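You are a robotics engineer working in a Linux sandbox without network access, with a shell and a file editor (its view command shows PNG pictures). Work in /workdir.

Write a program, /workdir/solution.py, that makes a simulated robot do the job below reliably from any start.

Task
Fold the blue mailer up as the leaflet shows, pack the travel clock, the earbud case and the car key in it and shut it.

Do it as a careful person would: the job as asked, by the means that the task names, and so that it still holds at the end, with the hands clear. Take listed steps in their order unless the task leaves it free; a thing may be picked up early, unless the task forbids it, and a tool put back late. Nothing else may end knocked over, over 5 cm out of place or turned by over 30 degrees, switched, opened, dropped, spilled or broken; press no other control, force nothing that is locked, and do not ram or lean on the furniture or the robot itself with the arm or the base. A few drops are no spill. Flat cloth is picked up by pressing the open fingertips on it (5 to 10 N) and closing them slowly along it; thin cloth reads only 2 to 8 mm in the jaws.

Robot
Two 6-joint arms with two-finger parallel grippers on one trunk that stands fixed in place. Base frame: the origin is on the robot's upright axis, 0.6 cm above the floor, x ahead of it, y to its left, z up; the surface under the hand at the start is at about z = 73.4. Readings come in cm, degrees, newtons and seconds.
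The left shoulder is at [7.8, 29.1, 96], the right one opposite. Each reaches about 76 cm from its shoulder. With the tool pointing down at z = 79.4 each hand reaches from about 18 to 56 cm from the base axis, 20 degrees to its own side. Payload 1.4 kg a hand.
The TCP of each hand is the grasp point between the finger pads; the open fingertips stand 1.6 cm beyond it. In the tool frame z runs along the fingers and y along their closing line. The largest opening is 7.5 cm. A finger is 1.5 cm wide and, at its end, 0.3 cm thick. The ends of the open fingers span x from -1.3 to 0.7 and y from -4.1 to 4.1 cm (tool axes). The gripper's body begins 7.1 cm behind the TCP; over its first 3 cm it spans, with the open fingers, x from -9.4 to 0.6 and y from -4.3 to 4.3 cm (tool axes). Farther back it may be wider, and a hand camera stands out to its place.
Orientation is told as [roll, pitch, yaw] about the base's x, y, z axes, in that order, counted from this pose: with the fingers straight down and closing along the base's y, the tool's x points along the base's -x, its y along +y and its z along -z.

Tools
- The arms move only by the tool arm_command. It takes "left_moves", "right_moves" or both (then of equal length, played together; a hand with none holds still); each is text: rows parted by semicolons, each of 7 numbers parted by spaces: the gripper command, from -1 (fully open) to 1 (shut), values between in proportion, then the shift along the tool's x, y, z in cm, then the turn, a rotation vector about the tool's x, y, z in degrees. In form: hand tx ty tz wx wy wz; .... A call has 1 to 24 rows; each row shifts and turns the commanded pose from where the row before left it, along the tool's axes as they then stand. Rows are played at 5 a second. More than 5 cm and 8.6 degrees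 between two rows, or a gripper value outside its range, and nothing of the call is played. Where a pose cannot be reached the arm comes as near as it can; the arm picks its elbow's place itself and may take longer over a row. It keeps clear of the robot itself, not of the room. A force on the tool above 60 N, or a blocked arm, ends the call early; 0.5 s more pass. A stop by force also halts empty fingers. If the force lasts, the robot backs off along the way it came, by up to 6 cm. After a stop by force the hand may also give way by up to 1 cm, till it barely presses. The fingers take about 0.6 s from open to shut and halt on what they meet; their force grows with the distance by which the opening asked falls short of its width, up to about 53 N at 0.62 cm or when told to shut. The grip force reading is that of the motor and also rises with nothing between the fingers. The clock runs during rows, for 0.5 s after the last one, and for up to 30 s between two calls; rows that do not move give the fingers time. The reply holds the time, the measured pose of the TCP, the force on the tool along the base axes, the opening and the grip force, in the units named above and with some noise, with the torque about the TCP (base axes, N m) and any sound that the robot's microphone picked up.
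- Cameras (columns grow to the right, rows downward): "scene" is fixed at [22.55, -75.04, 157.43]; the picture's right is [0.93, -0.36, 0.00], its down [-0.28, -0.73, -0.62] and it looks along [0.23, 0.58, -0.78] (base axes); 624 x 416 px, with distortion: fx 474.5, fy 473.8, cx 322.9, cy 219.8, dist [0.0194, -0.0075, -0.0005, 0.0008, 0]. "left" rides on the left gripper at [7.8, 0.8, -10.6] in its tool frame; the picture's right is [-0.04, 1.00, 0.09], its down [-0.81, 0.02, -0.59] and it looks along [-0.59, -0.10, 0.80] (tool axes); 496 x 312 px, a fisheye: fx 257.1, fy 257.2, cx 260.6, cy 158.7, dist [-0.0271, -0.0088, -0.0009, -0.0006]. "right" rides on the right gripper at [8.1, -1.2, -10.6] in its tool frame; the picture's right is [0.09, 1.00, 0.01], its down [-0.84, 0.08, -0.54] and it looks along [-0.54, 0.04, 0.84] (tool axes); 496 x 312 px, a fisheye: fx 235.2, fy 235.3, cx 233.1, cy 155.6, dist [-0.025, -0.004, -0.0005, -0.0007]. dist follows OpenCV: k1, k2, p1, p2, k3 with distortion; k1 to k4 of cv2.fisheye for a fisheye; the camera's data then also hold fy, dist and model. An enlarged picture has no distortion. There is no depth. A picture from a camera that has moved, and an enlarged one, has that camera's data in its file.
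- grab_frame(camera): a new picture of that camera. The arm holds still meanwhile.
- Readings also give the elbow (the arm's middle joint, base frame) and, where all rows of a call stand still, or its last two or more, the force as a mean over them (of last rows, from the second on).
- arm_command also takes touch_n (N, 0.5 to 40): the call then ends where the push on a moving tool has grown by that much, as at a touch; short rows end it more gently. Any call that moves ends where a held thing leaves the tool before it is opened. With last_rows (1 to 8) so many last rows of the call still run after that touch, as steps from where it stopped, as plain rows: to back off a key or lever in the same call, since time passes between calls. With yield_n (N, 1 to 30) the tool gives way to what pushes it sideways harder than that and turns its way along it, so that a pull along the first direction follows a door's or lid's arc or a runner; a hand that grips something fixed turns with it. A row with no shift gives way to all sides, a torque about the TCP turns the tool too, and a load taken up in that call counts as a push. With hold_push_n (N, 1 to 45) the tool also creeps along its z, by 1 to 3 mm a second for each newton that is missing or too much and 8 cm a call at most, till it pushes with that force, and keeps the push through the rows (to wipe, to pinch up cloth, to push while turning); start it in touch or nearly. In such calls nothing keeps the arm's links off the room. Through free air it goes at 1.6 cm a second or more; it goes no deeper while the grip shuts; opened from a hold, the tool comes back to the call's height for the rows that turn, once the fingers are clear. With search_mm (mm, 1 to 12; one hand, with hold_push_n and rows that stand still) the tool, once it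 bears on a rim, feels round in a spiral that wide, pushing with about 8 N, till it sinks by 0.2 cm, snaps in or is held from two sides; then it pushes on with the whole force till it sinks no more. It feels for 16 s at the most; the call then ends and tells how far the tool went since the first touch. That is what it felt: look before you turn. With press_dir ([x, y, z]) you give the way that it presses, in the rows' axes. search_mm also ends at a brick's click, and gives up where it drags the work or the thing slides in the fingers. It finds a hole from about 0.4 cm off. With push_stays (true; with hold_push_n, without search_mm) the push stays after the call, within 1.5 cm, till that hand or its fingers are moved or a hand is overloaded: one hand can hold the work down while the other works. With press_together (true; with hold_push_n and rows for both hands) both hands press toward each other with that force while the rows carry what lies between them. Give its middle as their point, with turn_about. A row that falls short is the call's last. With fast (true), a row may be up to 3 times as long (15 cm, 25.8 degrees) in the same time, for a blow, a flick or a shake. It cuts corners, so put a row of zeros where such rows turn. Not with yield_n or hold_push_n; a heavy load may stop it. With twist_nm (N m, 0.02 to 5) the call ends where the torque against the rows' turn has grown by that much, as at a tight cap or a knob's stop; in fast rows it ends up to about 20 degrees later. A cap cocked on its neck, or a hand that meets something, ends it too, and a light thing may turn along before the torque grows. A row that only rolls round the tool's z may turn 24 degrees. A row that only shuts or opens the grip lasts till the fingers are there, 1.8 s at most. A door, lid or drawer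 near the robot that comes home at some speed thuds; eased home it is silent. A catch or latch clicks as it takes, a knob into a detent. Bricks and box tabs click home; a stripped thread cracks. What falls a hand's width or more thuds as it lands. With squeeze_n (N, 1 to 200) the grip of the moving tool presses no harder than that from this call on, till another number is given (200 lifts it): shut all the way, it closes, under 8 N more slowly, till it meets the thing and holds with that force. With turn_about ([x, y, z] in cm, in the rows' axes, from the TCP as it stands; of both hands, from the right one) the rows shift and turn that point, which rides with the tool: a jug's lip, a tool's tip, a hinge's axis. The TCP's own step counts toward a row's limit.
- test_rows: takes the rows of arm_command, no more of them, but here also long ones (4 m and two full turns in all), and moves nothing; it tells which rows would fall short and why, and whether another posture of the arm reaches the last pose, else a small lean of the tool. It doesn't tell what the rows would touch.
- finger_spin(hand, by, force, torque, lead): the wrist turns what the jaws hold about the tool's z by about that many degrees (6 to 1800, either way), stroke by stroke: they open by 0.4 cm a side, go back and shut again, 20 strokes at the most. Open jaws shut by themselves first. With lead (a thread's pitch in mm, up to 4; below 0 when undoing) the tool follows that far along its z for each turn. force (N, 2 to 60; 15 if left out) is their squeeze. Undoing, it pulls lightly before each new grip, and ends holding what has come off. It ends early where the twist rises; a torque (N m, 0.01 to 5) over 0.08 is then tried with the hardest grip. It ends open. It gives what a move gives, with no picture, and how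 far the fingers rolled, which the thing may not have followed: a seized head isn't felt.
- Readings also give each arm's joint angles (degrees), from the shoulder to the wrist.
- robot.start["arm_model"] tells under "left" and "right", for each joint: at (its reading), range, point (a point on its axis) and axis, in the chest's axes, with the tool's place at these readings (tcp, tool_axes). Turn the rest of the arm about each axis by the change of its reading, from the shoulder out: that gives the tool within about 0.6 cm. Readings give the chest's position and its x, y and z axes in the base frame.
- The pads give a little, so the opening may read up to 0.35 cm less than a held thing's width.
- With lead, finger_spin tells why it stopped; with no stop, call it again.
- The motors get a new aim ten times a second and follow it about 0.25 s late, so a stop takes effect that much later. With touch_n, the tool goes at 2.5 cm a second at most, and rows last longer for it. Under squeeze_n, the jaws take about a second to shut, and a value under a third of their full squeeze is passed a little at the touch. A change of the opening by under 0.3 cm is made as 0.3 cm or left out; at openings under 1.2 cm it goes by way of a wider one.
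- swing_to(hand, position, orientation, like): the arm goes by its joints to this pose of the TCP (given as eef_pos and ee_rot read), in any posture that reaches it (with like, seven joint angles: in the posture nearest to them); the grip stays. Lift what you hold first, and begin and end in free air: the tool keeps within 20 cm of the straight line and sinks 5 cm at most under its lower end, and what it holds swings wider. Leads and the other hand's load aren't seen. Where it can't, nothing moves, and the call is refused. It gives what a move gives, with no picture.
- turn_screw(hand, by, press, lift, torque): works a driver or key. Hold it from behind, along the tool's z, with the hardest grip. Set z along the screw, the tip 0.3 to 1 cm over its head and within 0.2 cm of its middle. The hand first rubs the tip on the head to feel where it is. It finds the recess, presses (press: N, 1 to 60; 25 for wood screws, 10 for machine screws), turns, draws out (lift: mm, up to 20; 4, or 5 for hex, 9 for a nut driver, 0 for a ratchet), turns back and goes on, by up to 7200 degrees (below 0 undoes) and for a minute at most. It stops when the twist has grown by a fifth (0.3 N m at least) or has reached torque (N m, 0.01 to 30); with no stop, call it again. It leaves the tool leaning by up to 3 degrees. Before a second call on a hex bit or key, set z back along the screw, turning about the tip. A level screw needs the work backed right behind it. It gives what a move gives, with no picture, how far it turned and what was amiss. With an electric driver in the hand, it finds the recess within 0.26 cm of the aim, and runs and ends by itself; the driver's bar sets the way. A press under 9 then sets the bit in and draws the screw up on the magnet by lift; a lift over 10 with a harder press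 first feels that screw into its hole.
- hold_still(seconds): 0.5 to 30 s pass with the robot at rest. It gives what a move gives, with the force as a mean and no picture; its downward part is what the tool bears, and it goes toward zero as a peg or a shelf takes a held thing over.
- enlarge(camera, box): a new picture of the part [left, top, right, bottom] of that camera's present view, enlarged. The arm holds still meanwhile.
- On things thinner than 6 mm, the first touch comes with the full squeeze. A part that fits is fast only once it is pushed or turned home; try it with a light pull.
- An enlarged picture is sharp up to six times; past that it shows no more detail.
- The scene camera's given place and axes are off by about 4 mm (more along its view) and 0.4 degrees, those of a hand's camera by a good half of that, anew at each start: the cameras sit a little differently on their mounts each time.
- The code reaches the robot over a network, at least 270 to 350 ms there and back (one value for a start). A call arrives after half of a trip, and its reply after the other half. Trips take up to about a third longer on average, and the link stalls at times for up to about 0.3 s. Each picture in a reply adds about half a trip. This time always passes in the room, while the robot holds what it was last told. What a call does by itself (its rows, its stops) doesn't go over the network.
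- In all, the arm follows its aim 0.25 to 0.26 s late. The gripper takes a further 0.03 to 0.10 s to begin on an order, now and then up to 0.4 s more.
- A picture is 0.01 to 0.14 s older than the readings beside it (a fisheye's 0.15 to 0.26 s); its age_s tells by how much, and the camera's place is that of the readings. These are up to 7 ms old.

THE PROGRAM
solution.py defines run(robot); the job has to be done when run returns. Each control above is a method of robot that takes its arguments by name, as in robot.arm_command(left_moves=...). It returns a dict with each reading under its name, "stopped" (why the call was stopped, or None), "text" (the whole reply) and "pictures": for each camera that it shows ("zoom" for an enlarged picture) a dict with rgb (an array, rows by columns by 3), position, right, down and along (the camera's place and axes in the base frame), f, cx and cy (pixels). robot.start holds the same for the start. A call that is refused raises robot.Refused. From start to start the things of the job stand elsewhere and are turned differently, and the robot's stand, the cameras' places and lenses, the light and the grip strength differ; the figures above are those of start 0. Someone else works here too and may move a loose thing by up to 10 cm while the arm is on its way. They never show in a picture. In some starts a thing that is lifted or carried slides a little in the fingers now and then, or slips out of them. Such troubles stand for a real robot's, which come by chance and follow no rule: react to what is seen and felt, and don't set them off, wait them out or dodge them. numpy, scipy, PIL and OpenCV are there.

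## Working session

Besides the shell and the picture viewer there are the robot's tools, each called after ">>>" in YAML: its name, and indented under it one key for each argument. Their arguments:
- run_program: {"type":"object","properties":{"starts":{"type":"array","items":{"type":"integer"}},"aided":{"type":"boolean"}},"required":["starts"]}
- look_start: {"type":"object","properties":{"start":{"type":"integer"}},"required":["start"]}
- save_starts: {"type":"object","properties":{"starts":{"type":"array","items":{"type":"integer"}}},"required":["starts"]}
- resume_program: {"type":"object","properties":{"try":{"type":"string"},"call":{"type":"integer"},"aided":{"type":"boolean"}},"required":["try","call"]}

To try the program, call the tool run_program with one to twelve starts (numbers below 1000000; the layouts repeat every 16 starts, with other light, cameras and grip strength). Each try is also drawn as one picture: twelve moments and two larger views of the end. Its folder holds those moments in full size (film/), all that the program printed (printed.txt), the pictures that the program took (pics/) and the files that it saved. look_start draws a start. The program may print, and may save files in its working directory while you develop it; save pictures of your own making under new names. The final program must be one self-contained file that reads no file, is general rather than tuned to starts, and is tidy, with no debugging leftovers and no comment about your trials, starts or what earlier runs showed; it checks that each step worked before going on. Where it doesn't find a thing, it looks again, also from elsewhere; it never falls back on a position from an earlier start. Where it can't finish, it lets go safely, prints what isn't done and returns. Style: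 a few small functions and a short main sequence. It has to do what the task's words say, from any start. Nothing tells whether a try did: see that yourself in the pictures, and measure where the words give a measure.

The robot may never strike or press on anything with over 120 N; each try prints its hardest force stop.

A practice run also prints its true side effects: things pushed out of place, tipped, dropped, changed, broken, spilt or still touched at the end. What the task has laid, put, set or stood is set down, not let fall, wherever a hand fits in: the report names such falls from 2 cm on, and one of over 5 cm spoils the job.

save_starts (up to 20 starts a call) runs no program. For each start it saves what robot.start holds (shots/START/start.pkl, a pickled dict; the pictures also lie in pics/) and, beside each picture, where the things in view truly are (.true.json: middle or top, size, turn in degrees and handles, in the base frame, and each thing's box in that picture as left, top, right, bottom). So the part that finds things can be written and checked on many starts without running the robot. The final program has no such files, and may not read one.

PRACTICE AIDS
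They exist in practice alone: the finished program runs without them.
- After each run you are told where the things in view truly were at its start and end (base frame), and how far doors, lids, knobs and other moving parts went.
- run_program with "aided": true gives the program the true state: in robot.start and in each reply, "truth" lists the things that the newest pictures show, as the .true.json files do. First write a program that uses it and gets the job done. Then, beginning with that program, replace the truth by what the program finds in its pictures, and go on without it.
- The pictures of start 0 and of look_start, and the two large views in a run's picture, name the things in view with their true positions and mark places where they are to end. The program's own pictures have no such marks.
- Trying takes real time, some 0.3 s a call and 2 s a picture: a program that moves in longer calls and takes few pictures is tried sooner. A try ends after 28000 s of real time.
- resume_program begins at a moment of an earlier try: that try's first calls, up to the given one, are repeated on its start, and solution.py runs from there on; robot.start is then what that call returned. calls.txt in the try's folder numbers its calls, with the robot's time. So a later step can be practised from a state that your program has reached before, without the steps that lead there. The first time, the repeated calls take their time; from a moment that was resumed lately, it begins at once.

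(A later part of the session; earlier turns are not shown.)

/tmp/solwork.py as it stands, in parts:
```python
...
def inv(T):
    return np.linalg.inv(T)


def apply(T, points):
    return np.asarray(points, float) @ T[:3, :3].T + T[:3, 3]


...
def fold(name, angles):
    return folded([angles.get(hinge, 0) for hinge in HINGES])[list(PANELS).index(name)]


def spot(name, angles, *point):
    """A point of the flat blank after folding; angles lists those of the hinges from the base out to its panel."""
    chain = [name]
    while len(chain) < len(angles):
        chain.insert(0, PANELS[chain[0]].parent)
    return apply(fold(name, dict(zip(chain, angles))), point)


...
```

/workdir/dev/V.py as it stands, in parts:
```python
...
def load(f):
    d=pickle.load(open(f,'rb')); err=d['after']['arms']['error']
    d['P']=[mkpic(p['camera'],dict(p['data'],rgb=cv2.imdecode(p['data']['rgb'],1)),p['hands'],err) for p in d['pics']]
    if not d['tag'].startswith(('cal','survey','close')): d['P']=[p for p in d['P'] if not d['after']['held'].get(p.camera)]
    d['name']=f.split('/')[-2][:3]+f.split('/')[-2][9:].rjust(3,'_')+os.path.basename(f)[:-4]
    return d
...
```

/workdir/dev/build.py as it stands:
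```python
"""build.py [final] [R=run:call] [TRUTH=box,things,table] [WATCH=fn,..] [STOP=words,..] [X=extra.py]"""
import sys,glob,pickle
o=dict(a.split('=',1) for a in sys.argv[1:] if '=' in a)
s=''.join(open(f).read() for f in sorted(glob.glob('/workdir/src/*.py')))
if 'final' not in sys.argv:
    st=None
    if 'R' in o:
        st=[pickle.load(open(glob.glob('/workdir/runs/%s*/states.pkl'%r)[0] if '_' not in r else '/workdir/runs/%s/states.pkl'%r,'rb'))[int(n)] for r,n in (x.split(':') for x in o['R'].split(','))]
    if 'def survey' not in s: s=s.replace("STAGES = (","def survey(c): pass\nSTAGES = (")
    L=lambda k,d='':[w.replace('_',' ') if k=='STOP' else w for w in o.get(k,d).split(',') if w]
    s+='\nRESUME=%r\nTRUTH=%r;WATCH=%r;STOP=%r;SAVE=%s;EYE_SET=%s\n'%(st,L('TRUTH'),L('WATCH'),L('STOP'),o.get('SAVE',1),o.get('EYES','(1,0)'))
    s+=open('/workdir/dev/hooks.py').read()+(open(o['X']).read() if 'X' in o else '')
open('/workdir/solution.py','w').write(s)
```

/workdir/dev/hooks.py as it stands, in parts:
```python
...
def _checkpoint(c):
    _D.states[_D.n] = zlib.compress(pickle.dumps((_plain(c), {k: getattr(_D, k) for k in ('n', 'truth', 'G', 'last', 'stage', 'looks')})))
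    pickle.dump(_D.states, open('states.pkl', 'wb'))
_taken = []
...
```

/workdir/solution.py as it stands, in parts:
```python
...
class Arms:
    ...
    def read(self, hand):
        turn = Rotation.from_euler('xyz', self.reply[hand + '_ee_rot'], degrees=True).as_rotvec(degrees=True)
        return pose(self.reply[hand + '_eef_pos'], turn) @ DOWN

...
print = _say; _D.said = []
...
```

```bash
cd /workdir/dev; python3 build.py WATCH=shut,follow STOP=raise_the_lid_again SAVE=0 && python3 -c "import ast;ast.parse(open('/workdir/solution.py').read());print('ok')"; grep -A32 "STEP shut" ../runs/119*/detail.txt | sed -e 's/lag \[[^]]*\]//' | cut -c1-170; sed -n 1,60p phys.py | head -80
```

```text
ok
STEP shut lid
#862 back_up l tip [0.3 6.8 2.8]  F [3.3, 0.0, -1.7] gap 0.0 
#865 shut r tip [-0.1 -2.3 14. ]  F [-1.2, -1.6, 0.1] gap 7.02  | [ 0.  -0.2  0.   0.1] t0 flap=56 i-=96 lid=46 t+=82 t-=83
#866 follow r tip [-0.1 -2.4 14. ]  F [-1.1, -1.9, 0.6] gap 7.02 
#867 follow r tip [ 0.  -2.9 12.7]  F [0.4, 0.5, 2.2] gap 6.43 
#868 follow r tip [ 0.2 -3.  11.7]  F [-0.3, 1.0, 1.8] gap 5.83 
#869 follow r tip [ 0.2 -2.6 11.2]  F [-2.0, -0.3, 2.1] gap 5.29 
#870 follow r tip [-0.1 -2.  11.3]  F [-3.1, 0.7, 3.2] gap 5.02 
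#871 follow r tip [-0.1 -1.5 11.4]  F [-2.3, 0.3, 2.8] gap 4.75 
#872 follow r tip [-0.1 -1.3 11.5]  F [-3.7, 0.5, 2.4] gap 4.75 
#873 follow l tip [0.3 7.2 2.8]  F [4.0, -0.1, -0.2] gap 0.0 
#874 follow l tip [0.4 7.1 2.9]  F [3.7, -0.1, -0.7] gap 0.0 
#875 follow r tip [-0.2 -0.8 11.5]  F [-1.0, 0.3, 2.7] gap 4.73 
#876 follow r tip [-0.2 -1.3 11. ]  F [-0.3, 1.4, 1.3] gap 4.64 
#877 follow r tip [-0.3 -1.8 10.4]  F [1.2, 2.0, 1.5] gap 4.68 
#878 follow r tip [-0.1 -2.5  9.6]  F [0.5, 3.1, 1.8] gap 4.66 
#879 follow r tip [ 0.  -2.7  8.8]  F [-2.2, -0.4, 2.9] gap 4.66 
#880 follow r tip [-0.  -3.   8.5]  F [-1.2, -0.4, 2.6] gap 4.41 
#881 follow r tip [-0.  -3.4  8.2]  F [-1.7, 0.8, 2.9] gap 4.48 
#882 follow r tip [ 0.1 -3.8  8.1]  F [-1.2, -0.2, 3.1] gap 5.26 
#883 follow r tip [-0.  -4.4  7.7]  F [-0.5, -1.1, 2.3] gap 5.96 
#884 follow r tip [ 0.  -5.   7.1]  F [-0.6, -0.6, 2.4] gap 6.26 
#886 shut r tip [ 0.1 -5.5  6.8]  F [-0.1, -0.3, 20.0] gap 6.64  | [-0.1  0.   0.  -0.6] t0 flap=88 i+=97 i-=96 lid=91 t+=82
#888 shut r tip [ 0.2 -5.4 12.6]  F [-0.6, 0.2, -1.3] gap 6.68  | [-0.1  0.   0.  -0.5] t0 flap=88 i+=97 i-=96 lid=91 t+=82 t-=83
#890 shut l tip [-7.8  9.3  5. ]  F [-1.3, -0.5, 0.3] gap 0.0  | [-0.1  0.   0.  -0.5] t0 flap=88 i+=97 i-=96 lid=91 t+=82 t-=83
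LOOK   #899 (40.7 0.2 -87) flap=88 lid=91 ERR w-=102(95) ERR w+=102(94)
"""physics stand-in on my own model"""
from sim import *
import copy

class Phys:
    class Refused(Exception): pass
    def __init__(s,xy=(38,-5),yaw=0,ang={},ratio=.6,zt=73.35,**k):
        s.mo=mo=build(zt,**k); s.d=d=mujoco.MjData(mo); s.H=hulls(mo); s.ratio=ratio; s.zt=zt
        s.start=start(8); s.T={h:read_pose(s.start,h) for h in HANDS}; s.g={h:-1 for h in HANDS}; s.sq={h:53 for h in HANDS}
        d.joint('box').qpos=[xy[0]/100,xy[1]/100,(zt+.15)/100,np.cos(np.radians(yaw/2)),0,0,np.sin(np.radians(yaw/2))]
        s.hq=np.array([mo.joint(n).qposadr[0] for n in LONG]); s.aq={h:np.array([mo.joint(h[0]+str(j)).qposadr[0] for j in range(6)]) for h in HANDS}
        s.hj=np.array([mo.joint(n).id for n in LONG]); s.k0=mo.jnt_stiffness[s.hj].copy(); a0=np.radians([ang.get(n,0) for n in LONG])/ratio; s.mx=.2+np.maximum(a0,0); s.mn=-.2+np.minimum(a0,0)
        for n,a in ang.items(): d.joint(n).qpos=np.radians(a); mo.qpos_spring[mo.joint(n).qposadr]=np.radians(a)
        for h in HANDS:
            setarm(mo,d,h,s.T[h],7.5); mo.qpos_spring[s.aq[h]]=d.qpos[s.aq[h]]
            for j in range(6): mo.jnt_stiffness[mo.joint(h[0]+str(j)).id]=KP[j]
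        s.fq={h:[mo.joint(h[0]+k).qposadr[0] for k in('f1','f-1')] for h in HANDS}
        s.L=geoms(mo,'l_'); s.R=geoms(mo,'r_'); s.C=geoms(mo,'chest'); s.names=[mo.geom(i).name for i in range(mo.ngeom)]; s.n=0; s.seen={}; s.frames=[]; s.lock=set(); s.step(.2)
    def step(s,t,q1={}):
        mo,d=s.mo,s.d; n=max(1,round(t/.01)); q0={h:mo.qpos_spring[s.aq[h]].copy() for h in q1}
        for i in range(n):
            for h in q1: mo.qpos_spring[s.aq[h]]=q0[h]+(np.radians(q1[h]-REST)-q0[h])*(i+1)/n
            for h in HANDS: d.qfrc_applied[s.fq[h]]=np.clip(85*(3.75*(1-s.g[h])-100*d.qpos[s.fq[h]].sum()-.7*(s.g[h]>.999))*.6,-s.sq[h],s.sq[h])
            q=d.qpos[s.hq]; s.mx=np.maximum(s.mx,q); s.mn=np.minimum(s.mn,q); m=np.maximum(s.mx,-s.mn)
            mo.qpos_spring[s.hq]=s.ratio*np.where(s.mx>=-s.mn,s.mx-.2,s.mn+.2); mo.jnt_stiffness[s.hj]=s.k0*.2/(m-s.ratio*(m-.2))*np.interp(m,[1,2.5],[1,.6])
            mujoco.mj_step(mo,d,round(.01/mo.opt.timestep))
        for k in 'lr':
            a=[np.degrees(d.joint(k+c).qpos[0]) for c in 'oti']
            if k not in s.lock and a[0]>84 and sum(a)>265:
                s.lock.add(k); print('  [click]',k)
                for c in 'oti': mo.qpos_spring[mo.joint(k+c).qposadr]=np.pi/2; mo.jnt_stiffness[mo.joint(k+c).id]=2
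        f=np.zeros(6)
        for i,c in enumerate(d.contact):
            a,b=sorted([s.names[c.geom1],s.names[c.geom2]],key=lambda n:n[1:2]!='_')
            if a[1:2]=='_':
                mujoco.mj_contactForce(mo,d,i,f)
                if f[0]>.02: s.seen[a+':'+b]=max(s.seen.get(a+':'+b,0),f[0])
        for v in (mindist(mo,d,s.L,s.R,.015),mindist(mo,d,s.L[3:]+s.R[3:],s.C,.015)):
            if v[1]: k='NEAR '+v[1]+':'+v[2]; s.seen[k]=min(s.seen.get(k,9),v[0])
        s.frames.append((s.n,d.qpos.copy()))
    def pose(s): b=s.d.body('base'); return mk(b.xpos*100,b.xmat.reshape(3,3))
    def angles(s): return dict(zip(LONG,np.degrees(s.d.qpos[s.hq])))
    def rep(s):
        r=dict(s.start); r['text']=''; s.n+=1; M=s.pose()
        r['truth']=[dict(name='blue mailer',centre=M[:3,3].round(2),yaw=np.degrees(np.arctan2(M[1,0],M[0,0])),tilt=round(np.degrees(np.arccos(min(1,M[2,2])))),foot_top_z=[s.zt,s.zt+.3])]
        r['truth']+=[dict(name='blue mailer '+LONG[n],now=a,pivot=app(M,[*[p[2] for p in PAN if p[0]==n][0],0])) for n,a in s.angles().items()]
        for h in HANDS:
            t=s.d.site(h); r[h+'_eef_pos']=t.xpos*100; r[h+'_ee_rot']=Rot.from_matrix(t.xmat.reshape(3,3)@DOWN).as_euler('xyz',degrees=True); r[h+'_finger_gap']=round(100*s.d.qpos[s.fq[h]].sum(),2)
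            r[h+'_ft_force']=''; r[h+'_grip_force']=round(-s.d.qfrc_applied[s.fq[h][0]],1)
        return r
    def arm_command(s,squeeze_n=None,**k):
        R={h:[np.array(r.split(),float) for r in k[h+'_moves'].split(';')] for h in HANDS if h+'_moves' in k}
        for i in range(max(map(len,R.values()))):
            for h in R:
                v=R[h][i]; s.T[h]=s.T[h]@mk(v[1:4],rv(v[4:])); s.g[h]=v[0]
                if squeeze_n: s.sq[h]=min(53,squeeze_n)
            s.step(.2,{h:ik(h,s.T[h]) for h in R})
        s.step(.4); return s.rep()
    def grab_frame(s,**k):
        if s.seen: print('    [f%d]'%len(s.frames),' '.join('%s=%.1f'%kv for kv in s.seen.items())); s.seen={}
```

>>> run_program:
  starts: [94,97,212,217]
  aided: true

```text
start 94: the program ran to its end; ended at 1587 s after 844 calls; force stops 0; side effects: none; picture: runs/121_start94/film.png
truly, at the start (base frame, cm): blue mailer middle [45.1, -18.6, 73.7], turned 5.0 degrees; travel clock middle [40.4, 19.6, 74.4], turned 134.0 degrees; blue mailer inside top [45.0, -18.2, 73.8], turned 5.0 degrees; earbud case middle [31.4, 6.6, 74.5], turned 115.0 degrees; car key middle [58.4, -41.1, 74.4], turned -160.0 degrees; blue mailer left lid wing middle [32.6, -1.5, 73.7], turned to 0.0 degrees (shut 90.0, open 0.0); blue mailer left back ear middle [32.2, -10.7, 73.7], turned to 0.0 degrees (shut 90.0, open 0.0); blue mailer tuck flap middle [42.9, 7.8, 73.7], turned to -0.0 degrees (shut 90.0, open 0.0); blue mailer lid middle [43.6, -0.7, 73.7], turned to -0.0 degrees (shut 90.0, open 0.0); blue mailer left wall top middle [28.6, -19.9, 73.7], turned to -0.0 degrees (shut 90.0, open 0.0); blue mailer left inner wall middle [25.2, -20.2, 73.7], turned to -0.0 degrees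 (shut 90.0, open 0.0); blue mailer left outer wall middle [32.1, -19.6, 73.7], turned to -0.0 degrees (shut 90.0, open 0.0); blue mailer back wall middle [44.3, -9.5, 73.7], turned to -0.0 degrees (shut 90.0, open 0.0); blue mailer left front ear middle [33.7, -28.4, 73.7], turned to -0.0 degrees (shut 90.0, open 0.0); blue mailer front wall middle [45.8, -27.5, 73.7], turned to 0.0 degrees (shut 90.0, open 0.0); blue mailer right lid wing middle [54.6, 0.3, 73.7], turned to 0.0 degrees (shut 90.0, open 0.0)
truly, at the end (base frame, cm): blue mailer middle [32.9, -0.3, 73.7], turned -91.0 degrees; travel clock middle [33.0, 3.5, 74.7], turned -4.0 degrees; earbud case middle [32.6, -5.2, 74.8], turned 86.0 degrees; car key middle [32.5, -0.8, 74.7], turned -93.0 degrees; blue mailer right lid wing middle [32.4, -8.9, 81.4], turned to 92.1 degrees (shut 90.0, open 0.0); blue mailer right wall top middle [32.7, -9.8, 80.1], turned to 80.8 degrees (shut 90.0, open 0.0); blue mailer left lid wing middle [32.7, 8.3, 81.4], turned to 91.3 degrees (shut 90.0, open 0.0); blue mailer left wall top middle [33.0, 9.2, 80.1], turned to 80.9 degrees (shut 90.0, open 0.0); blue mailer tuck flap middle [26.5, -0.2, 86.1], turned to 44.7 degrees (shut 90.0, open 0.0); blue mailer right outer wall middle [32.7, -10.2, 76.9], turned to 89.6 degrees (shut 90.0, open 0.0); blue mailer right inner wall middle [32.7, -9.4, 77.0], turned to 98.5 degrees (shut 90.0, open 0.0); blue mailer left outer wall middle [33.0, 9.5, 76.9], turned to 89.6 degrees (shut 90.0, open 0.0); blue mailer lid middle [34.0, -0.3, 83.3], turned to 54.1 degrees (shut 90.0, open 0.0); blue mailer front wall middle [27.0, -0.2, 76.8], turned to 90.7 degrees (shut 90.0, open 0.0); blue mailer back wall middle [38.7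, -0.4, 76.9], turned to 91.0 degrees (shut 90.0, open 0.0)
truly, parts that move: blue mailer left lid wing turns from 90 (shut) to 0 (open) degrees: 0 at the start, 0 to 172 on the way, 91.3 at the end; blue mailer left back ear turns from 90 (shut) to 0 (open) degrees: 0 at the start, -78.9 to 164.1 on the way, 89.5 at the end; blue mailer tuck flap turns from 90 (shut) to 0 (open) degrees: -0 at the start, -41.1 to 97.6 on the way, 44.7 at the end; blue mailer lid turns from 90 (shut) to 0 (open) degrees: -0 at the start, -34 to 86.7 on the way, 54.1 at the end; blue mailer left wall top turns from 90 (shut) to 0 (open) degrees: -0 at the start, -0 to 99.3 on the way, 80.9 at the end; blue mailer left inner wall turns from 90 (shut) to 0 (open) degrees: -0 at the start, -0 to 99.9 on the way, 98.4 at the end; blue mailer left outer wall turns from 90 (shut) to 0 (open) degrees: -0 at the start, -0 to 90.4 on the way, 89.6 at the end; blue mailer back wall turns from 90 (shut) to 0 (open) degrees: -0 at the start, -0.1 to 161.8 on the way, 91 at the end
dev stop

start 97: the program ran to its end; ended at 1421 s after 786 calls; force stops 0; side effects: none; picture: runs/121_start97/film.png
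truly, at the start (base frame, cm): blue mailer middle [38.7, 1.2, 74.9], turned 134.0 degrees; travel clock middle [47.5, 41.3, 75.7], turned -116.0 degrees; blue mailer inside top [38.5, 0.9, 75.0], turned 134.0 degrees; earbud case middle [32.5, 33.0, 75.9], turned -58.0 degrees; car key middle [49.3, -26.0, 75.6], turned 49.0 degrees; blue mailer back wall middle [32.2, -5.1, 74.9], turned to -0.0 degrees (shut 90.0, open 0.0); blue mailer right front ear middle [36.7, 16.1, 74.9], turned to -0.0 degrees (shut 90.0, open 0.0); blue mailer right back ear middle [23.9, 3.7, 74.9], turned to 0.0 degrees (shut 90.0, open 0.0); blue mailer lid middle [25.8, -11.3, 74.9], turned to -0.0 degrees (shut 90.0, open 0.0); blue mailer right lid wing middle [18.1, -3.4, 74.9], turned to 0.0 degrees (shut 90.0, open 0.0); blue mailer right wall top middle [27.3, 13.0, 74.9], turned to 0.0 degrees (shut 90.0, open 0.0); blue mailer right inner wall middle [24.9, 15.5, 74.9], turned to 0.0 degrees (shut 90.0, open 0.0); blue mailer right outer wall middle [29.7, 10.5, 74.9], turned to -0.0 degrees (shut 90.0, open 0.0); blue mailer tuck flap middle [19.7, -17.2, 74.9], turned to -0.0 degrees (shut 90.0, open 0.0); blue mailer front wall middle [45.2, 7.4, 74.9], turned to 0.0 degrees (shut 90.0, open 0.0); blue mailer left back ear middle [40.8, -13.8, 74.9], turned to 0.0 degrees (shut 90.0, open 0.0)
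truly, at the end (base frame, cm): blue mailer middle [39.5, -0.2, 74.9], turned -92.0 degrees; travel clock middle [40.6, 4.6, 76.0], turned -91.0 degrees; blue mailer inside top [39.9, -0.2, 75.0], turned -92.0 degrees; earbud case middle [39.9, -4.0, 76.2], turned -90.0 degrees; car key middle [40.1, 0.1, 75.9], turned 89.0 degrees; blue mailer right lid wing middle [39.0, -8.8, 82.8], turned to 92.5 degrees (shut 90.0, open 0.0); blue mailer left lid wing middle [39.5, 8.4, 82.8], turned to 92.8 degrees (shut 90.0, open 0.0); blue mailer right wall top middle [39.3, -9.7, 81.2], turned to 82.0 degrees (shut 90.0, open 0.0); blue mailer tuck flap middle [33.3, 0.0, 87.7], turned to 42.0 degrees (shut 90.0, open 0.0); blue mailer left wall top middle [39.8, 9.3, 81.2], turned to 82.4 degrees (shut 90.0, open 0.0); blue mailer right outer wall middle [39.3, -10.0, 78.1], turned to 89.6 degrees (shut 90.0, open 0.0); blue mailer right inner wall middle [39.3, -9.3, 78.2], turned to 97.2 degrees (shut 90.0, open 0.0); blue mailer left outer wall middle [39.8, 9.7, 78.1], turned to 89.6 degrees (shut 90.0, open 0.0); blue mailer lid middle [40.7, -0.2, 84.6], turned to 52.6 degrees (shut 90.0, open 0.0); blue mailer front wall middle [33.7, 0.0, 78.0], turned to 90.7 degrees (shut 90.0, open 0.0); blue mailer back wall middle [45.4, -0.3, 78.1], turned to 90.9 degrees (shut 90.0, open 0.0)
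truly, parts that move: blue mailer back wall turns from 90 (shut) to 0 (open) degrees: -0 at the start, -0 to 161.8 on the way, 90.9 at the end; blue mailer right front ear turns from 90 (shut) to 0 (open) degrees: -0 at the start, -0 to 163.8 on the way, 89.5 at the end; blue mailer right back ear turns from 90 (shut) to 0 (open) degrees: 0 at the start, -78.9 to 162.3 on the way, 89.5 at the end; blue mailer lid turns from 90 (shut) to 0 (open) degrees: -0 at the start, -35.5 to 87.2 on the way, 52.6 at the end; blue mailer right lid wing turns from 90 (shut) to 0 (open) degrees: 0 at the start, 0 to 172 on the way, 92.5 at the end; blue mailer right wall top turns from 90 (shut) to 0 (open) degrees: 0 at the start, -0.3 to 98.1 on the way, 82 at the end; blue mailer right inner wall turns from 90 (shut) to 0 (open) degrees: 0 at the start, 0 to 99.1 on the way, 97.2 at the end; blue mailer right outer wall turns from 90 (shut) to 0 (open) degrees: -0 at the start, -0 to 90.3 on the way, 89.6 at the end
dev stop

start 212: the program ran to its end; ended at 1505 s after 805 calls; force stops 0; side effects: none; picture: runs/121_start212/film.png
truly, at the start (base frame, cm): blue mailer middle [35.0, -4.7, 74.8], turned -98.0 degrees; travel clock middle [38.6, -32.9, 75.5], turned 42.0 degrees; blue mailer inside top [35.4, -4.7, 74.9], turned -98.0 degrees; earbud case middle [41.7, 24.9, 75.7], turned -108.0 degrees; car key middle [32.5, 30.9, 75.5], turned 95.0 degrees; blue mailer left front ear middle [27.8, 8.5, 74.8], turned to -0.0 degrees (shut 90.0, open 0.0); blue mailer left wall top middle [37.2, 11.7, 74.8], turned to 0.0 degrees (shut 90.0, open 0.0); blue mailer left inner wall middle [37.7, 15.1, 74.8], turned to 0.0 degrees (shut 90.0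, open 0.0); blue mailer left outer wall middle [36.7, 8.2, 74.8], turned to -0.0 degrees (shut 90.0, open 0.0); blue mailer front wall middle [26.0, -3.5, 74.8], turned to 0.0 degrees (shut 90.0, open 0.0); blue mailer right front ear middle [24.5, -15.5, 74.8], turned to -0.0 degrees (shut 90.0, open 0.0); blue mailer left back ear middle [45.5, 6.1, 74.8], turned to 0.0 degrees (shut 90.0, open 0.0); blue mailer right outer wall middle [33.2, -17.6, 74.8], turned to -0.0 degrees (shut 90.0, open 0.0); blue mailer right wall top middle [32.8, -21.0, 74.8], turned to 0.0 degrees (shut 90.0, open 0.0); blue mailer back wall middle [44.0, -5.9, 74.8], turned to -0.0 degrees (shut 90.0, open 0.0); blue mailer right inner wall middle [32.3, -24.4, 74.8], turned to 0.0 degrees (shut 90.0, open 0.0)
truly, at the end (base frame, cm): blue mailer middle [40.7, -0.6, 74.8], turned -90.0 degrees; blue mailer right wall top middle [40.6, -10.1, 81.1], turned to 81.4 degrees (shut 90.0, open 0.0); blue mailer left wall top middle [40.7, 8.9, 81.1], turned to 80.1 degrees (shut 90.0, open 0.0); blue mailer right outer wall middle [40.6, -10.4, 77.9], turned to 89.6 degrees (shut 90.0, open 0.0); blue mailer left outer wall middle [40.7, 9.3, 77.9], turned to 89.6 degrees (shut 90.0, open 0.0); blue mailer right lid wing middle [40.7, -9.2, 78.5], turned to 92.5 degrees (shut 90.0, open 0.0); blue mailer left lid wing middle [40.8, 8.0, 78.5], turned to 92.9 degrees (shut 90.0, open 0.0); blue mailer right inner wall middle [40.6, -9.7, 78.1], turned to 97.8 degrees (shut 90.0, open 0.0); blue mailer left inner wall middle [40.7, 8.6, 78.1], turned to 99.1 degrees (shut 90.0, open 0.0); blue mailer lid middle [40.7, -0.6, 80.8], turned to 91.4 degrees (shut 90.0, open 0.0); blue mailer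 front wall middle [34.8, -0.5, 77.9], turned to 89.5 degrees (shut 90.0, open 0.0); blue mailer tuck flap middle [35.1, -0.5, 77.8], turned to 88.2 degrees (shut 90.0, open 0.0); blue mailer back wall middle [46.5, -0.6, 77.9], turned to 90.9 degrees (shut 90.0, open 0.0)
truly, parts that move: blue mailer left front ear turns from 90 (shut) to 0 (open) degrees: -0 at the start, -0 to 164.8 on the way, 89.5 at the end; blue mailer left wall top turns from 90 (shut) to 0 (open) degrees: 0 at the start, -2.4 to 80.4 on the way, 80.1 at the end; blue mailer left inner wall turns from 90 (shut) to 0 (open) degrees: 0 at the start, -0.1 to 108.6 on the way, 99.1 at the end; blue mailer left outer wall turns from 90 (shut) to 0 (open) degrees: -0 at the start, -0.1 to 90.4 on the way, 89.6 at the end; blue mailer front wall turns from 90 (shut) to 0 (open) degrees: 0 at the start, 0 to 91.2 on the way, 89.5 at the end; blue mailer right front ear turns from 90 (shut) to 0 (open) degrees: -0 at the start, -0 to 164.9 on the way, 89.5 at the end; blue mailer left back ear turns from 90 (shut) to 0 (open) degrees: 0 at the start, -78.9 to 169.7 on the way, 89.5 at the end; blue mailer right outer wall turns from 90 (shut) to 0 (open) degrees: -0 at the start, -0 to 89.9 on the way, 89.6 at the end
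The mailer is folded, packed and shut.

start 217: the program ran to its end; ended at 1445 s after 772 calls; force stops 0; side effects: none; picture: runs/121_start217/film.png
truly, at the start (base frame, cm): blue mailer middle [45.7, -8.9, 74.5], turned -32.0 degrees; travel clock middle [33.7, 18.9, 75.3], turned 125.0 degrees; blue mailer inside top [45.9, -8.6, 74.7], turned -32.0 degrees; earbud case middle [45.5, 25.3, 75.5], turned 83.0 degrees; car key middle [28.8, -40.8, 75.2], turned -50.0 degrees; blue mailer left inner wall middle [28.9, 1.7, 74.5], turned to 0.0 degrees (shut 90.0, open 0.0); blue mailer left back ear middle [40.2, 5.1, 74.5], turned to 0.0 degrees (shut 90.0, open 0.0); blue mailer left wall top middle [31.8, -0.1, 74.5], turned to 0.0 degrees (shut 90.0, open 0.0); blue mailer left lid wing middle [46.0, 12.2, 74.5], turned to 0.0 degrees (shut 90.0, open 0.0); blue mailer left outer wall middle [34.7, -2.0, 74.5], turned to -0.0 degrees (shut 90.0, open 0.0); blue mailer left front ear middle [30.7, -10.0, 74.5], turned to -0.0 degrees (shut 90.0, open 0.0); blue mailer front wall middle [40.9, -16.5, 74.5], turned to 0.0 degrees (shut 90.0, open 0.0); blue mailer back wall middle [50.6, -1.2, 74.5], turned to -0.0 degrees (shut 90.0, open 0.0); blue mailer lid middle [55.3, 6.3, 74.5], turned to -0.0 degrees (shut 90.0, open 0.0); blue mailer right front ear middle [51.2, -22.9, 74.5], turned to -0.0 degrees (shut 90.0, open 0.0); blue mailer tuck flap middle [59.8, 13.5, 74.5], turned to -0.0 degrees (shut 90.0, open 0.0)
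truly, at the end (base frame, cm): blue mailer middle [40.1, 0.4, 74.5], turned -85.0 degrees; travel clock middle [41.3, 4.1, 75.6], turned 93.0 degrees; blue mailer inside top [40.5, 0.4, 74.7], turned -85.0 degrees; earbud case middle [41.5, -4.6, 75.8], turned 97.0 degrees; car key middle [40.4, -0.4, 75.5], turned -87.0 degrees; blue mailer left lid wing middle [39.1, 9.0, 82.3], turned to 91.8 degrees (shut 90.0, open 0.0); blue mailer right lid wing middle [40.6, -8.2, 82.3], turned to 92.6 degrees (shut 90.0, open 0.0); blue mailer left wall top middle [39.3, 9.9, 80.9], turned to 81.9 degrees (shut 90.0, open 0.0); blue mailer right wall top middle [40.9, -9.1, 80.9], turned to 81.3 degrees (shut 90.0, open 0.0); blue mailer tuck flap middle [33.9, -0.1, 87.1], turned to 44.7 degrees (shut 90.0, open 0.0); blue mailer left outer wall middle [39.3, 10.2, 77.7], turned to 89.6 degrees (shut 90.0, open 0.0); blue mailer right outer wall middle [41.0, -9.4, 77.7], turned to 89.6 degrees (shut 90.0, open 0.0); blue mailer right inner wall middle [40.9, -8.7, 77.8], turned to 97.9 degrees (shut 90.0, open 0.0); blue mailer lid middle [41.2, 0.5, 84.2], turned to 53.0 degrees (shut 90.0, open 0.0); blue mailer front wall middle [34.3, -0.1, 77.7], turned to 90.9 degrees (shut 90.0, open 0.0); blue mailer back wall middle [45.9, 0.9, 77.7], turned to 91.1 degrees (shut 90.0, open 0.0)
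truly, parts that move: blue mailer left inner wall turns from 90 (shut) to 0 (open) degrees: 0 at the start, 0 to 109.5 on the way, 97.4 at the end; blue mailer left back ear turns from 90 (shut) to 0 (open) degrees: 0 at the start, -78.9 to 162 on the way, 89.5 at the end; blue mailer left wall top turns from 90 (shut) to 0 (open) degrees: 0 at the start, -1.3 to 98.9 on the way, 81.9 at the end; blue mailer left lid wing turns from 90 (shut) to 0 (open) degrees: 0 at the start, 0 to 172 on the way, 91.8 at the end; blue mailer left outer wall turns from 90 (shut) to 0 (open) degrees: -0 at the start, -0 to 90.4 on the way, 89.6 at the end; blue mailer left front ear turns from 90 (shut) to 0 (open) degrees: -0 at the start, -0 to 165.8 on the way, 89.5 at the end; blue mailer front wall turns from 90 (shut) to 0 (open) degrees: 0 at the start, 0 to 91.2 on the way, 90.9 at the end; blue mailer back wall turns from 90 (shut) to 0 (open) degrees: -0 at the start, -0.1 to 161.7 on the way, 91.1 at the end
dev stop
```

```bash
cd /workdir; cat > dev/tr.sh <<'E'
for d in "$@"; do echo == $d; awk '/^STEP shut/{print last; p=1} /^LOOK/{last=$0} p' /workdir/runs/$d/detail.txt | sed -E -e 's/lag \[[^]]*\]//; s/ (i|t|w|o|fe|be)[+-]=[0-9-]+//g; s/ +/ /g; s/(follow|shut) //; s/tip //' | cut -c1-150; done
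E
bash dev/tr.sh 121_start94 121_start97 121_start217
```

```text
== 121_start94
LOOK #776 (39.8 0.1 -89) 
STEP lid
#777 let_go left [-9.2 -6.3 8.8] F [-0.2, -0.6, -1.4] gap 2.72 
LOOK #786 (39.8 -0.1 -89) flap=51
#788 back_up l [0.2 6.8 2.8] F [2.9, -0.3, -1.5] gap 0.0 
#791 r [-0.6 -2.7 14.3] F [-1.4, -0.3, 1.9] gap 7.17 | [-0.4 -3.8 0. -3.1] t0 lid=47
#793 r [-0.5 -2.7 14.3] F [-1.1, -0.7, 1.2] gap 7.17 | [-0.4 -3.8 0. -3.1] t0 lid=47
#795 r [ 0.2 -2.7 12.9] F [-0.8, 0.2, 3.3] gap 6.6 | [ 0.2 -2.7 0. -1.7] t0 lid=56
#797 r [ 0.2 -2.3 12. ] F [0.6, 1.1, 1.6] gap 6.1 | [ 0.5 -1.1 0. -1.7] t0 lid=63
#799 r [ 0.1 -1.9 11.8] F [2.0, 0.8, 1.0] gap 5.7 | [ 0.4 -0.8 0. -1.1] t0 lid=64
#801 r [-0. -1.7 11.8] F [0.9, 0.4, 1.6] gap 5.4 | [ 0.4 -0.8 0. -1.1] t0 lid=64
#803 r [-0. -1.7 11.7] F [1.1, 0.3, 1.0] gap 5.09 | [ 0.4 -0.8 0. -1.1] t0 lid=65
#805 r [-0. -1.7 11.7] F [1.4, 0.5, 1.6] gap 5.09 | [ 0.4 -0.8 0. -1.1] t0 lid=65
#807 l [0.3 6.8 2.8] F [2.5, 0.4, -1.2] gap 0.0 | [ 0.4 -0.8 0. -1.1] t0 lid=65
#809 l [0.3 6.7 2.7] F [2.8, -0.3, -1.3] gap 0.0 | [ 0.4 -0.8 0. -1.1] t0 lid=65
#811 r [-0.1 -1.8 11.3] F [1.9, 0.3, 1.7] gap 5.09 | [ 0.5 -2.1 0. -3.3] t0 lid=65
#813 r [-0.1 -2.2 10.8] F [2.9, 1.2, 2.2] gap 5.09 | [ 0.5 -2.2 0. -3.4] t0 lid=70
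#815 r [-0. -2.6 10.1] F [1.2, 1.7, 1.5] gap 5.09 | [ 0.5 -2.3 0. -3.3] t0 lid=76
#817 r [ 0. -3. 9.4] F [-0.2, 0.8, 2.5] gap 5.09 | [ 0.6 -2.4 0. -3.3] t0 lid=81
#819 r [-0. -3.2 8.8] F [-0.8, 0.0, 2.8] gap 5.09 | [ 0.6 -2.4 0. -3.3] t0 lid=85
#821 r [ 0.1 -3.1 8.6] F [-2.2, -0.9, 2.5] gap 4.79 | [ 0.5 -2.4 0. -3. ] t0 flap=49 lid=86
#823 r [-0.2 -3.3 8.3] F [-0.3, -0.9, 2.9] gap 4.47 | [ 0.4 -2.6 0. -3.3] t0 flap=49 lid=86
#825 r [-0.2 -3.9 8. ] F [-1.5, -0.8, 2.9] gap 5.26 | [ 0.3 -3.9 0. -3. ] t0 flap=46 lid=86
#827 r [-0. -4.9 7.7] F [0.8, -0.4, 3.7] gap 5.95 | [ 0.4 -5.3 0. -2.4] t0 flap=45 F=91 lid=87
#829 r [-0. -5.2 7.1] F [0.6, -0.4, 4.6] gap 6.34 | [ 0.4 -6. 0. -2.1] t0 flap=45 F=91 lid=87
#831 r [-0. -5.1 7. ] F [-2.9, -1.6, 21.1] gap 6.61 | [ 0.2 -6. 0. -1.7] t0 flap=45 F=91 lid=87
#833 r [ 0.1 -5.3 12.6] F [-1.2, -0.7, 0.5] gap 6.64 | [ 0.3 -7.2 0. -2.3] t0 flap=45 lid=54
#835 l [-7.7 9.2 4.9] F [2.1, -0.2, -0.7] gap 0.0 | [ 0.3 -7.2 0. -2.3] t0 flap=45 lid=54
LOOK #844 (32.6 -0.5 -91) flap=45 lid=54
STEP raise lid again
== 121_start97
LOOK #718 (40.9 -0.2 -91) ERR(93)
STEP lid~
#719 let_go right [-9.1 -6.4 8.8] F [-0.2, 0.0, -0.6] gap 2.72 
LOOK #728 (40.9 -0.1 -91) flap=52
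#730 back_up l [0.2 6.6 2.6] F [2.6, 0.2, -1.2] gap 0.0 
#733 r [-0.4 -2.2 14.3] F [1.2, 0.9, 2.5] gap 7.15 | [ 0.2 -1.3 0. 2.4] t0 B=91 flap=64 lid=44
#735 r [-0.4 -2.2 14.3] F [0.5, 1.2, 3.0] gap 7.15 | [ 0.2 -1.3 0. 2.4] t0 B=91 flap=64 lid=44
#737 r [ 0.1 -2.8 12.9] F [0.1, -1.6, 1.2] gap 6.71 | [-0.2 -0.9 0. 1.5] t0 B=91 flap=64 lid=51
#739 r [ 0.2 -3. 12. ] F [0.4, -1.0, 2.5] gap 6.12 | [-0.2 -0.3 0. 0.7] t0 B=91 flap=64 lid=56
#741 r [ 0.1 -2.7 12. ] F [0.0, -1.1, 1.9] gap 5.74 | [-0.1 0.1 0. 0.2] t0 B=91 flap=70 lid=57
#743 r [ 0. -2.5 11.6] F [-2.6, -0.2, 2.9] gap 5.36 | [0. 0.4 0. 0.2] t0 B=91 flap=79 lid=59
#745 r [ 0.1 -2.2 11.4] F [-3.1, -2.1, 3.4] gap 5.09 | [ 0. 0.6 0. -0.8] t0 B=90 flap=86 lid=60
#747 r [ 0. -2. 11.6] F [-3.3, -0.9, 2.6] gap 5.09 | [ 0.1 0.7 0. -1. ] t0 B=90 flap=88 lid=60
#749 l [0.1 7.5 2.4] F [6.0, -0.1, -0.5] gap 0.0 | [ 0.1 0.7 0. -1. ] t0 B=90 flap=88 lid=60
#751 l [0.2 7.3 2.7] F [6.2, 0.1, -0.2] gap 0.0 | [ 0.1 0.7 0. -1. ] t0 B=90 flap=88 lid=60
#753 r [ 0. -2.1 10.9] F [-4.1, 0.4, 3.6] gap 5.09 | [ 0.1 0.7 0. -1. ] t0 B=90 flap=91 lid=64
#755 r [ 0. -2.4 10.4] F [-3.7, -0.8, 2.4] gap 5.09 | [ 0.1 0.7 0. -1. ] t0 B=90 flap=92 lid=67
#757 r [-0. -2.6 9.8] F [-4.7, -0.6, 3.5] gap 5.09 | [ 0.1 0.8 0. -1.6] t0 B=90 flap=91 F=90 lid=71
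#759 r [-0. -2.8 9.2] F [-5.5, 0.4, 3.8] gap 5.09 | [ 0.2 0.9 0. -1.9] t0 B=90 flap=88 F=91 lid=75
#761 r [-0.1 -3. 8.8] F [-5.9, -0.6, 2.2] gap 5.09 | [ 0.3 1. 0. -2. ] t0 B=90 flap=85 F=91 lid=77
#763 r [ 0. -3. 8.7] F [-6.3, -0.7, 2.2] gap 4.84 | [ 0.3 1. 0. -2.4] t0 B=90 flap=85 F=91 lid=77
#765 r [ 0.2 -3. 8.6] F [-5.5, 1.1, 1.7] gap 4.57 | [ 0.2 0.9 0. -3.7] t0 B=90 flap=85 F=91 lid=77
#767 r [ 0. -3.5 8.3] F [-3.6, 1.4, 1.3] gap 5.2 | [ 0.4 0.4 0. -3. ] t0 B=90 flap=74 F=91 lid=77
#769 r [-0.2 -4. 8. ] F [-2.2, 1.8, 1.1] gap 5.94 | [ 0.5 -0. 0. -2. ] t0 B=91 flap=64 F=91 lid=77
#771 r [-0.2 -4.5 7.5] F [-0.6, 1.4, 2.1] gap 6.25 | [ 0.5 -0.2 0. -2. ] t0 B=91 F=91 lid=83
#773 r [-0.2 -4.8 7.1] F [-3.7, 2.2, 18.1] gap 6.64 | [ 0.5 -0.2 0. -2. ] t0 B=91 flap=37 F=91 lid=87
#775 r [-0.4 -5.2 12.6] F [-1.1, -0.4, -0.7] gap 6.68 | [ 0.4 -0.9 0. -1.2] t0 B=91 flap=42 F=91 lid=55
#777 l [-8. 9.1 4.9] F [2.0, 0.0, -0.6] gap 0.0 | [ 0.4 -0.9 0. -1.2] t0 B=91 flap=42 F=91 lid=54
LOOK #786 (40.1 -0.4 -92) B=91 flap=42 F=91 lid=53
STEP raise lid again~
== 121_start217
LOOK #704 (40.2 0.5 -87) ERR [-0. 0.3 0.8] ERR(92)
STEP lid
#705 let_go left [-9.2 -6. 8.8] F [-0.8, -0.2, -1.1] gap 2.73 
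LOOK #714 (40.2 0.3 -88) flap=51 ERR(92)
#716 back_up l [0.3 6.6 2.7] F [3.1, 0.1, -1.3] gap 0.0 
#719 r [-0.3 -2. 14.2] F [0.7, 0.0, 1.6] gap 7.1 | [ 0. -0.5 0. 0. ] t0 B=91 flap=55 lid=47
#721 r [-0.3 -2. 14.1] F [1.5, -1.2, 0.8] gap 7.1 | [ 0. -0.5 0. 0. ] t0 B=91 flap=55 lid=47
#723 r [-0.1 -2.8 12.8] F [0.3, 0.7, 2.2] gap 6.47 | [ 0. -0.4 0. 0.2] t0 B=91 flap=57 lid=53
#725 r [ 0. -3.1 12. ] F [0.3, 1.7, 2.3] gap 6.08 | [ 0. -0.4 0. 0.2] t0 B=91 flap=62 lid=57
#727 r [ 0.2 -3. 11.6] F [-1.9, 1.6, 2.2] gap 5.73 | [ 0.1 -0.3 0. 1.1] t0 B=91 flap=75 lid=58
#729 r [ 0.4 -2.6 11.4] F [-1.9, 0.8, 2.7] gap 5.34 | [0.3 0.1 0. 2.1] t0 B=91 flap=86 lid=60
#731 r [ 0.1 -2.2 11.4] F [-3.8, 0.3, 2.9] gap 5.11 | [0.1 0.3 0. 1.1] t0 B=90 flap=93 lid=60
#733 r [ 0.1 -1.8 11.5] F [-4.1, 0.4, 3.3] gap 5.11 | [0.1 0.3 0.3 1.1] t3 B=90 flap=95 lid=62
#735 l [0.3 7.4 2.6] F [5.3, 0.9, -0.3] gap 0.0 | [0.1 0.3 0.3 1.1] t3 B=90 flap=95 lid=62
#737 l [0.3 7.4 2.8] F [1.7, 0.2, 0.5] gap 0.0 | [0.1 0.4 0.3 1.1] t2 B=90 flap=95 lid=62
#739 r [-0.1 -2.1 11. ] F [-4.2, -0.5, 4.4] gap 5.11 | [-0.1 0.5 0. 0.6] t0 B=90 flap=96 lid=64
#741 r [-0.1 -2.4 10.4] F [-5.1, -0.2, 2.9] gap 5.11 | [-0.1 0.6 0. 1.1] t0 flap=94 lid=68
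#743 r [-0.1 -2.6 9.8] F [-5.8, -0.8, 2.8] gap 5.11 | [-0.2 0.7 0. 0.9] t0 flap=91 F=91 lid=72
#745 r [-0.2 -2.7 9.3] F [-8.1, 0.3, 4.7] gap 5.11 | [-0.3 0.9 0. 0.4] t0 flap=88 F=91 lid=75
#747 r [-0.3 -2.9 9. ] F [-7.8, -0.1, 5.7] gap 5.11 | [-0.4 1.1 0. 0.4] t0 B=90 flap=86 F=91 lid=77
#749 r [ 0. -2.9 8.8] F [-6.7, -0.5, 1.8] gap 4.84 | [-0.1 1.1 0. 2.1] t0 B=90 flap=86 F=91 lid=77
#751 r [ 0.2 -3. 8.6] F [-6.1, -1.4, 1.0] gap 4.56 | [-0. 1. 0. 3.1] t0 B=90 flap=86 F=91 lid=77
#753 r [ 0.2 -3.5 8.4] F [-4.0, -1.0, 0.6] gap 5.26 | [-0. 0.5 0. 3. ] t0 B=90 flap=75 F=91 lid=77
#755 r [ 0. -4.1 8. ] F [-2.7, -2.2, 1.2] gap 5.89 | [-0. 0.1 0. 3. ] t0 B=91 flap=64 lid=77
#757 r [-0. -4.5 7.4] F [-1.7, -2.1, 3.1] gap 6.2 | [-0.1 0. 0. 2.7] t0 B=91 flap=55 lid=85
#759 r [-0.1 -4.9 7.3] F [-2.6, -2.6, 20.7] gap 6.75 | [-0.1 0. 0. 2.7] t0 B=91 flap=40 F=91 lid=87
#761 r [ 0.1 -5.2 12.5] F [-1.1, -1.6, -1.9] gap 6.79 | [-0.1 -0.4 0. 2.9] t0 B=91 flap=44 F=91 lid=54
#763 l [-7.8 9.3 4.8] F [0.5, 0.6, -1.8] gap 0.0 | [-0.1 -0.4 0. 2.9] t0 B=91 flap=45 lid=54
LOOK #772 (40.0 0.3 -85) B=91 flap=45 lid=53
STEP raise lid again
```

```bash
cd /workdir; cat > /tmp/a.py <<'E'
import glob,pickle,zlib,re,numpy as np,sys
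sys.path.insert(0,'/workdir'); from solution_final_v4 import *
for d in sorted(glob.glob('/workdir/runs/*/states.pkl')):
    r=d.split('/')[-2]
    if int(r[:3])<85: continue
    try: t=open(d.replace('states.pkl','detail.txt')).read()
    except: continue
    m=re.search(r'LOOK +#(\d+)[^\n]*\nSTEP shut lid~?\n[^\n]*\nLOOK +#(\d+)',t)
    if not m: continue
    S=pickle.load(open(d,'rb')); o=r
    for n in m.groups():
        c,e=pickle.loads(zlib.decompress(S[int(n)]))
        est=[c['angles'][k] for k in('back','lid','flap')]; tr=[e['truth']['blue mailer '+k]['now'] for k in('back wall','lid','tuck flap')]
        F=inv(fold('flap',dict(zip(('back','lid','flap'),tr))))
        o+=' | #%s %s %s v3 %.1f fit %.1f'%(n,np.round(est).astype(int),np.round(tr).astype(int),apply(F,spot('flap',[90]+est[1:],0,28.1,0))[1],apply(F,spot('flap',est,0,28.1,0))[1])
    print(o)
E
python3 /tmp/a.py; grep -A22 "^def hold_front" src/7_fold.py;  grep -A8 "^def release_front" src/7_fold.py; bash dev/tr.sh 115_start79 | head -16
```

```text
093_start16 | #664 [90 -5 54] [89 -3 -6] v3 25.9 fit 25.9 | #674 [90 -4 54] [89 -3 52] v3 28.0 fit 28.0
093_start18 | #721 [88 -1 50] [89 -2 -7] v3 25.8 fit 26.0 | #731 [88 -2 50] [89 -3 48] v3 28.4 fit 28.1
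093_start19 | #719 [88 -1 52] [ 89  -2 -11] v3 25.5 fit 25.7 | #729 [90 -3 54] [89 -2 51] v3 28.1 fit 28.1
093_start20 | #752 [89  0 51] [89 -2 -7] v3 25.8 fit 25.9 | #762 [88  0 52] [89 -2 51] v3 28.5 fit 28.2
093_start21 | #752 [86  2 52] [ 89  -2 -18] v3 24.7 fit 25.3 | #762 [87  1 53] [89 -2 52] v3 28.7 fit 28.0
093_start23 | #746 [88  0 53] [ 89  -2 -10] v3 25.3 fit 25.7 | #756 [88  0 52] [89 -2 51] v3 28.6 fit 28.0
093_start24 | #702 [88  0 51] [ 89  -2 -11] v3 25.4 fit 25.7 | #712 [89 -2 52] [89 -2 50] v3 28.3 fit 28.0
093_start26 | #706 [88 -4 54] [89 -4 -4] v3 25.9 fit 26.0 | #716 [89 -3 53] [89 -4 52] v3 28.4 fit 28.1
093_start28 | #752 [88  0 52] [ 89  -2 -11] v3 25.4 fit 25.7 | #762 [89 -1 53] [89 -2 50] v3 28.3 fit 28.1
093_start30 | #688 [88  0 53] [ 89  -2 -10] v3 25.5 fit 25.7 | #698 [91 -5 54] [89 -2 50] v3 27.7 fit 28.0
093_start31 | #879 [88 -4 50] [89 -8 -3] v3 26.0 fit 26.2 | #889 [88 -5 52] [89 -8 51] v3 28.6 fit 28.2
096_start32 | #705 [86  2 50] [89 -2 -6] v3 25.7 fit 26.2 | #715 [87  0 50] [89 -2 50] v3 28.6 fit 28.0
096_start33 | #687 [90 -2 53] [89 -2 -9] v3 25.7 fit 25.7 | #697 [90 -3 53] [89 -2 51] v3 28.1 fit 28.1
096_start34 | #717 [90 -3 52] [89 -2 -7] v3 26.0 fit 26.0 | #727 [90 -2 52] [89 -2 50] v3 28.2 fit 28.2
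096_start35 | #725 [84  4 50] [ 89  -2 -14] v3 24.7 fit 25.6 | #735 [88  0 52] [89 -2 50] v3 28.5 fit 27.9
096_start37 | #752 [88  0 52] [ 89  -2 -16] v3 25.0 fit 25.3 | #762 [91 -4 54] [89 -2 51] v3 27.8 fit 28.1
096_start39 | #816 [89 -1 52] [ 89  -2 -12] v3 25.4 fit 25.5 | #826 [90 -3 54] [89 -2 51] v3 28.0 fit 28.1
096_start41 | #712 [89 -2 50] [ 89  -2 -11] v3 25.6 fit 25.8 | #722 [90 -4 52] [89 -2 50] v3 28.1 fit 28.2
096_start43 | #726 [88 -2 52] [89 -4 -5] v3 25.9 fit 26.1 | #736 [90 -5 53] [89 -4 50] v3 28.0 fit 28.1
096_start45 | #722 [88 -1 53] [89 -2 -7] v3 25.7 fit 25.8 | #732 [90 -3 54] [89 -2 51] v3 28.1 fit 28.1
096_start47 | #828 [87  0 52] [89 -3 -5] v3 25.8 fit 26.1 | #838 [90 -5 54] [89 -3 51] v3 28.0 fit 28.0
097_start40 | #783 [88  0 54] [ 89  -2 -10] v3 25.4 fit 25.6 | #793 [91 -4 55] [89 -2 50] v3 27.8 fit 28.1
097_start42 | #670 [88 -1 52] [89 -3 -5] v3 25.8 fit 26.0 | #680 [90 -5 54] [89 -3 52] v3 28.0 fit 28.0
097_start44 | #743 [89 -2 53] [89 -2 -9] v3 25.7 fit 25.8 | #753 [89 -2 54] [89 -2 51] v3 28.3 fit 28.1
097_start46 | #680 [88 -1 52] [89 -2 -7] v3 25.8 fit 26.0 | #690 [88 -1 53] [89 -2 52] v3 28.4 fit 28.0
097_start48 | #673 [88 -3 55] [89 -3 -4] v3 25.9 fit 26.0 | #683 [89 -3 52] [89 -3 51] v3 28.3 fit 28.1
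097_start49 | #675 [89 -3 54] [89 -3 -6] v3 25.9 fit 26.0 | #685 [89 -3 54] [89 -3 51] v3 28.2 fit 27.9
097_start50 | #698 [89 -1 52] [89 -2 -8] v3 25.7 fit 25.8 | #708 [89 -1 53] [89 -2 52] v3 28.4 fit 28.2
097_start51 | #701 [88  1 52] [ 89  -2 -12] v3 25.3 fit 25.6 | #711 [90 -2 53] [89 -2 51] v3 28.2 fit 28.1
097_start52 | #735 [88 -2 54] [89 -3 -6] v3 25.7 fit 26.0 | #745 [90 -5 54] [89 -3 50] v3 27.9 fit 28.0
097_start53 | #693 [89 -1 50] [ 89  -2 -16] v3 25.2 fit 25.4 | #703 [92 -5 51] [89 -2 50] v3 27.8 fit 28.1
097_start54 | #715 [88  0 52] [89 -2 -7] v3 25.7 fit 26.0 | #725 [90 -4 54] [89 -2 51] v3 28.0 fit 28.0
097_start55 | #796 [88 -1 52] [89 -3 -7] v3 25.8 fit 25.9 | #806 [90 -3 52] [89 -3 51] v3 28.1 fit 28.1
098_start46 | #1050 [88 -1 52] [89 -2 -6] v3 25.8 fit 26.0 | #1060 [90 -2 54] [89 -2 52] v3 28.2 fit 28.1
109_start73 | #778 [88  0 51] [ 89  -2 -20] v3 24.6 fit 25.0 | #788 [90 -4 52] [89 -2 50] v3 28.0 fit 28.1
109_start82 | #745 [89 -2 51] [ 89  -2 -10] v3 25.7 fit 25.8 | #755 [89 -2 52] [89 -2 50] v3 28.3 fit 28.0
110_start73 | #799 [88 -6 52] [89 -8 52] v3 28.6 fit 28.2 | #809 [89 -7 53] [89 -8 52] v3 28.4 fit 28.2
111_start82 | #800 [ 88 -11  51] [ 89 -13  52] v3 28.5 fit 28.2 | #810 [ 90 -14  52] [ 89 -13  51] v3 28.1 fit 28.1
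121_start212 | #737 [88 -2 53] [89 -3 -7] v3 25.6 fit 25.8 | #747 [88 -2 55] [89 -3 51] v3 28.4 fit 28.1
121_start217 | #704 [88  0 53] [ 89  -2 -17] v3 24.9 fit 25.2 | #714 [90 -4 54] [89 -2 51] v3 27.9 fit 28.0
121_start94 | #776 [ 90 -10  53] [ 89  -8 -12] v3 25.6 fit 25.6 | #786 [90 -9 52] [89 -8 51] v3 28.1 fit 28.1
121_start97 | #718 [86  3 50] [ 89  -2 -11] v3 25.2 fit 25.7 | #728 [86  3 50] [89 -2 52] v3 28.9 fit 28.1
def hold_front(c, force=4):
    """The left hand holds the front wall upright, and by it the mailer. Returns that hold as a key."""
    hand = c.hand('l')
    if c.held[hand] != 'mailer' or c.arms.gap(hand) < .1:
        release_front(c)
        pinch(c, 'l', 'front wall', FRONT_HOLD, c.angle('front'), 60)
        c.go('l', *[grip(*FRONT_HOLD, a)._replace(push=(0, 0, -4))
                    for a in np.linspace(max(60, c.angle('front')), 90, 5)], wait=1)
        c.expect({'front': 89})
        if not at_station(c, FACING, 1.3, 3):
            carry(c, 'l', grip(*FRONT_HOLD, 90), FACING)
        c.held[hand], c.grasp = 'mailer', c.placed('l', grip(*FRONT_HOLD, 90))
        c.go(hand, c.grasp._replace(push=(0, 0, -min(force, 10))), wait=1)
        c.look()
    hold = c.grasp._replace(push=(0, 0, -force))
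    c.go(hand, hold)
    return hold


def fold_ear(c, wall):
    """Sweep an ear round with the fingertips, so far that it springs back to a right angle."""
    name, postures, way = wall + ' ear+', np.array(EAR_POSTURES[wall]), 1 if wall == 'back' else -1

def release_front(c):
    """End the hold on the front wall. While no side wall keeps it up, it is eased down first."""
    for hand in HANDS:
        if c.held[hand] == 'mailer':
            if max(c.angle('outer+'), c.angle('outer-')) < 80:
                c.go(hand, *[on(about(apply(c.box, [0, -5.9, 0]), a * c.box[:3, 0]), c.grasp)
                             for a in np.linspace(0, 32, 5)])
                c.expect({'front': 52})
            c.let_go(hand)
== 115_start79awk: fatal: cannot open file `/workdir/runs/115_start79/detail.txt' for reading: No such file or directory
```

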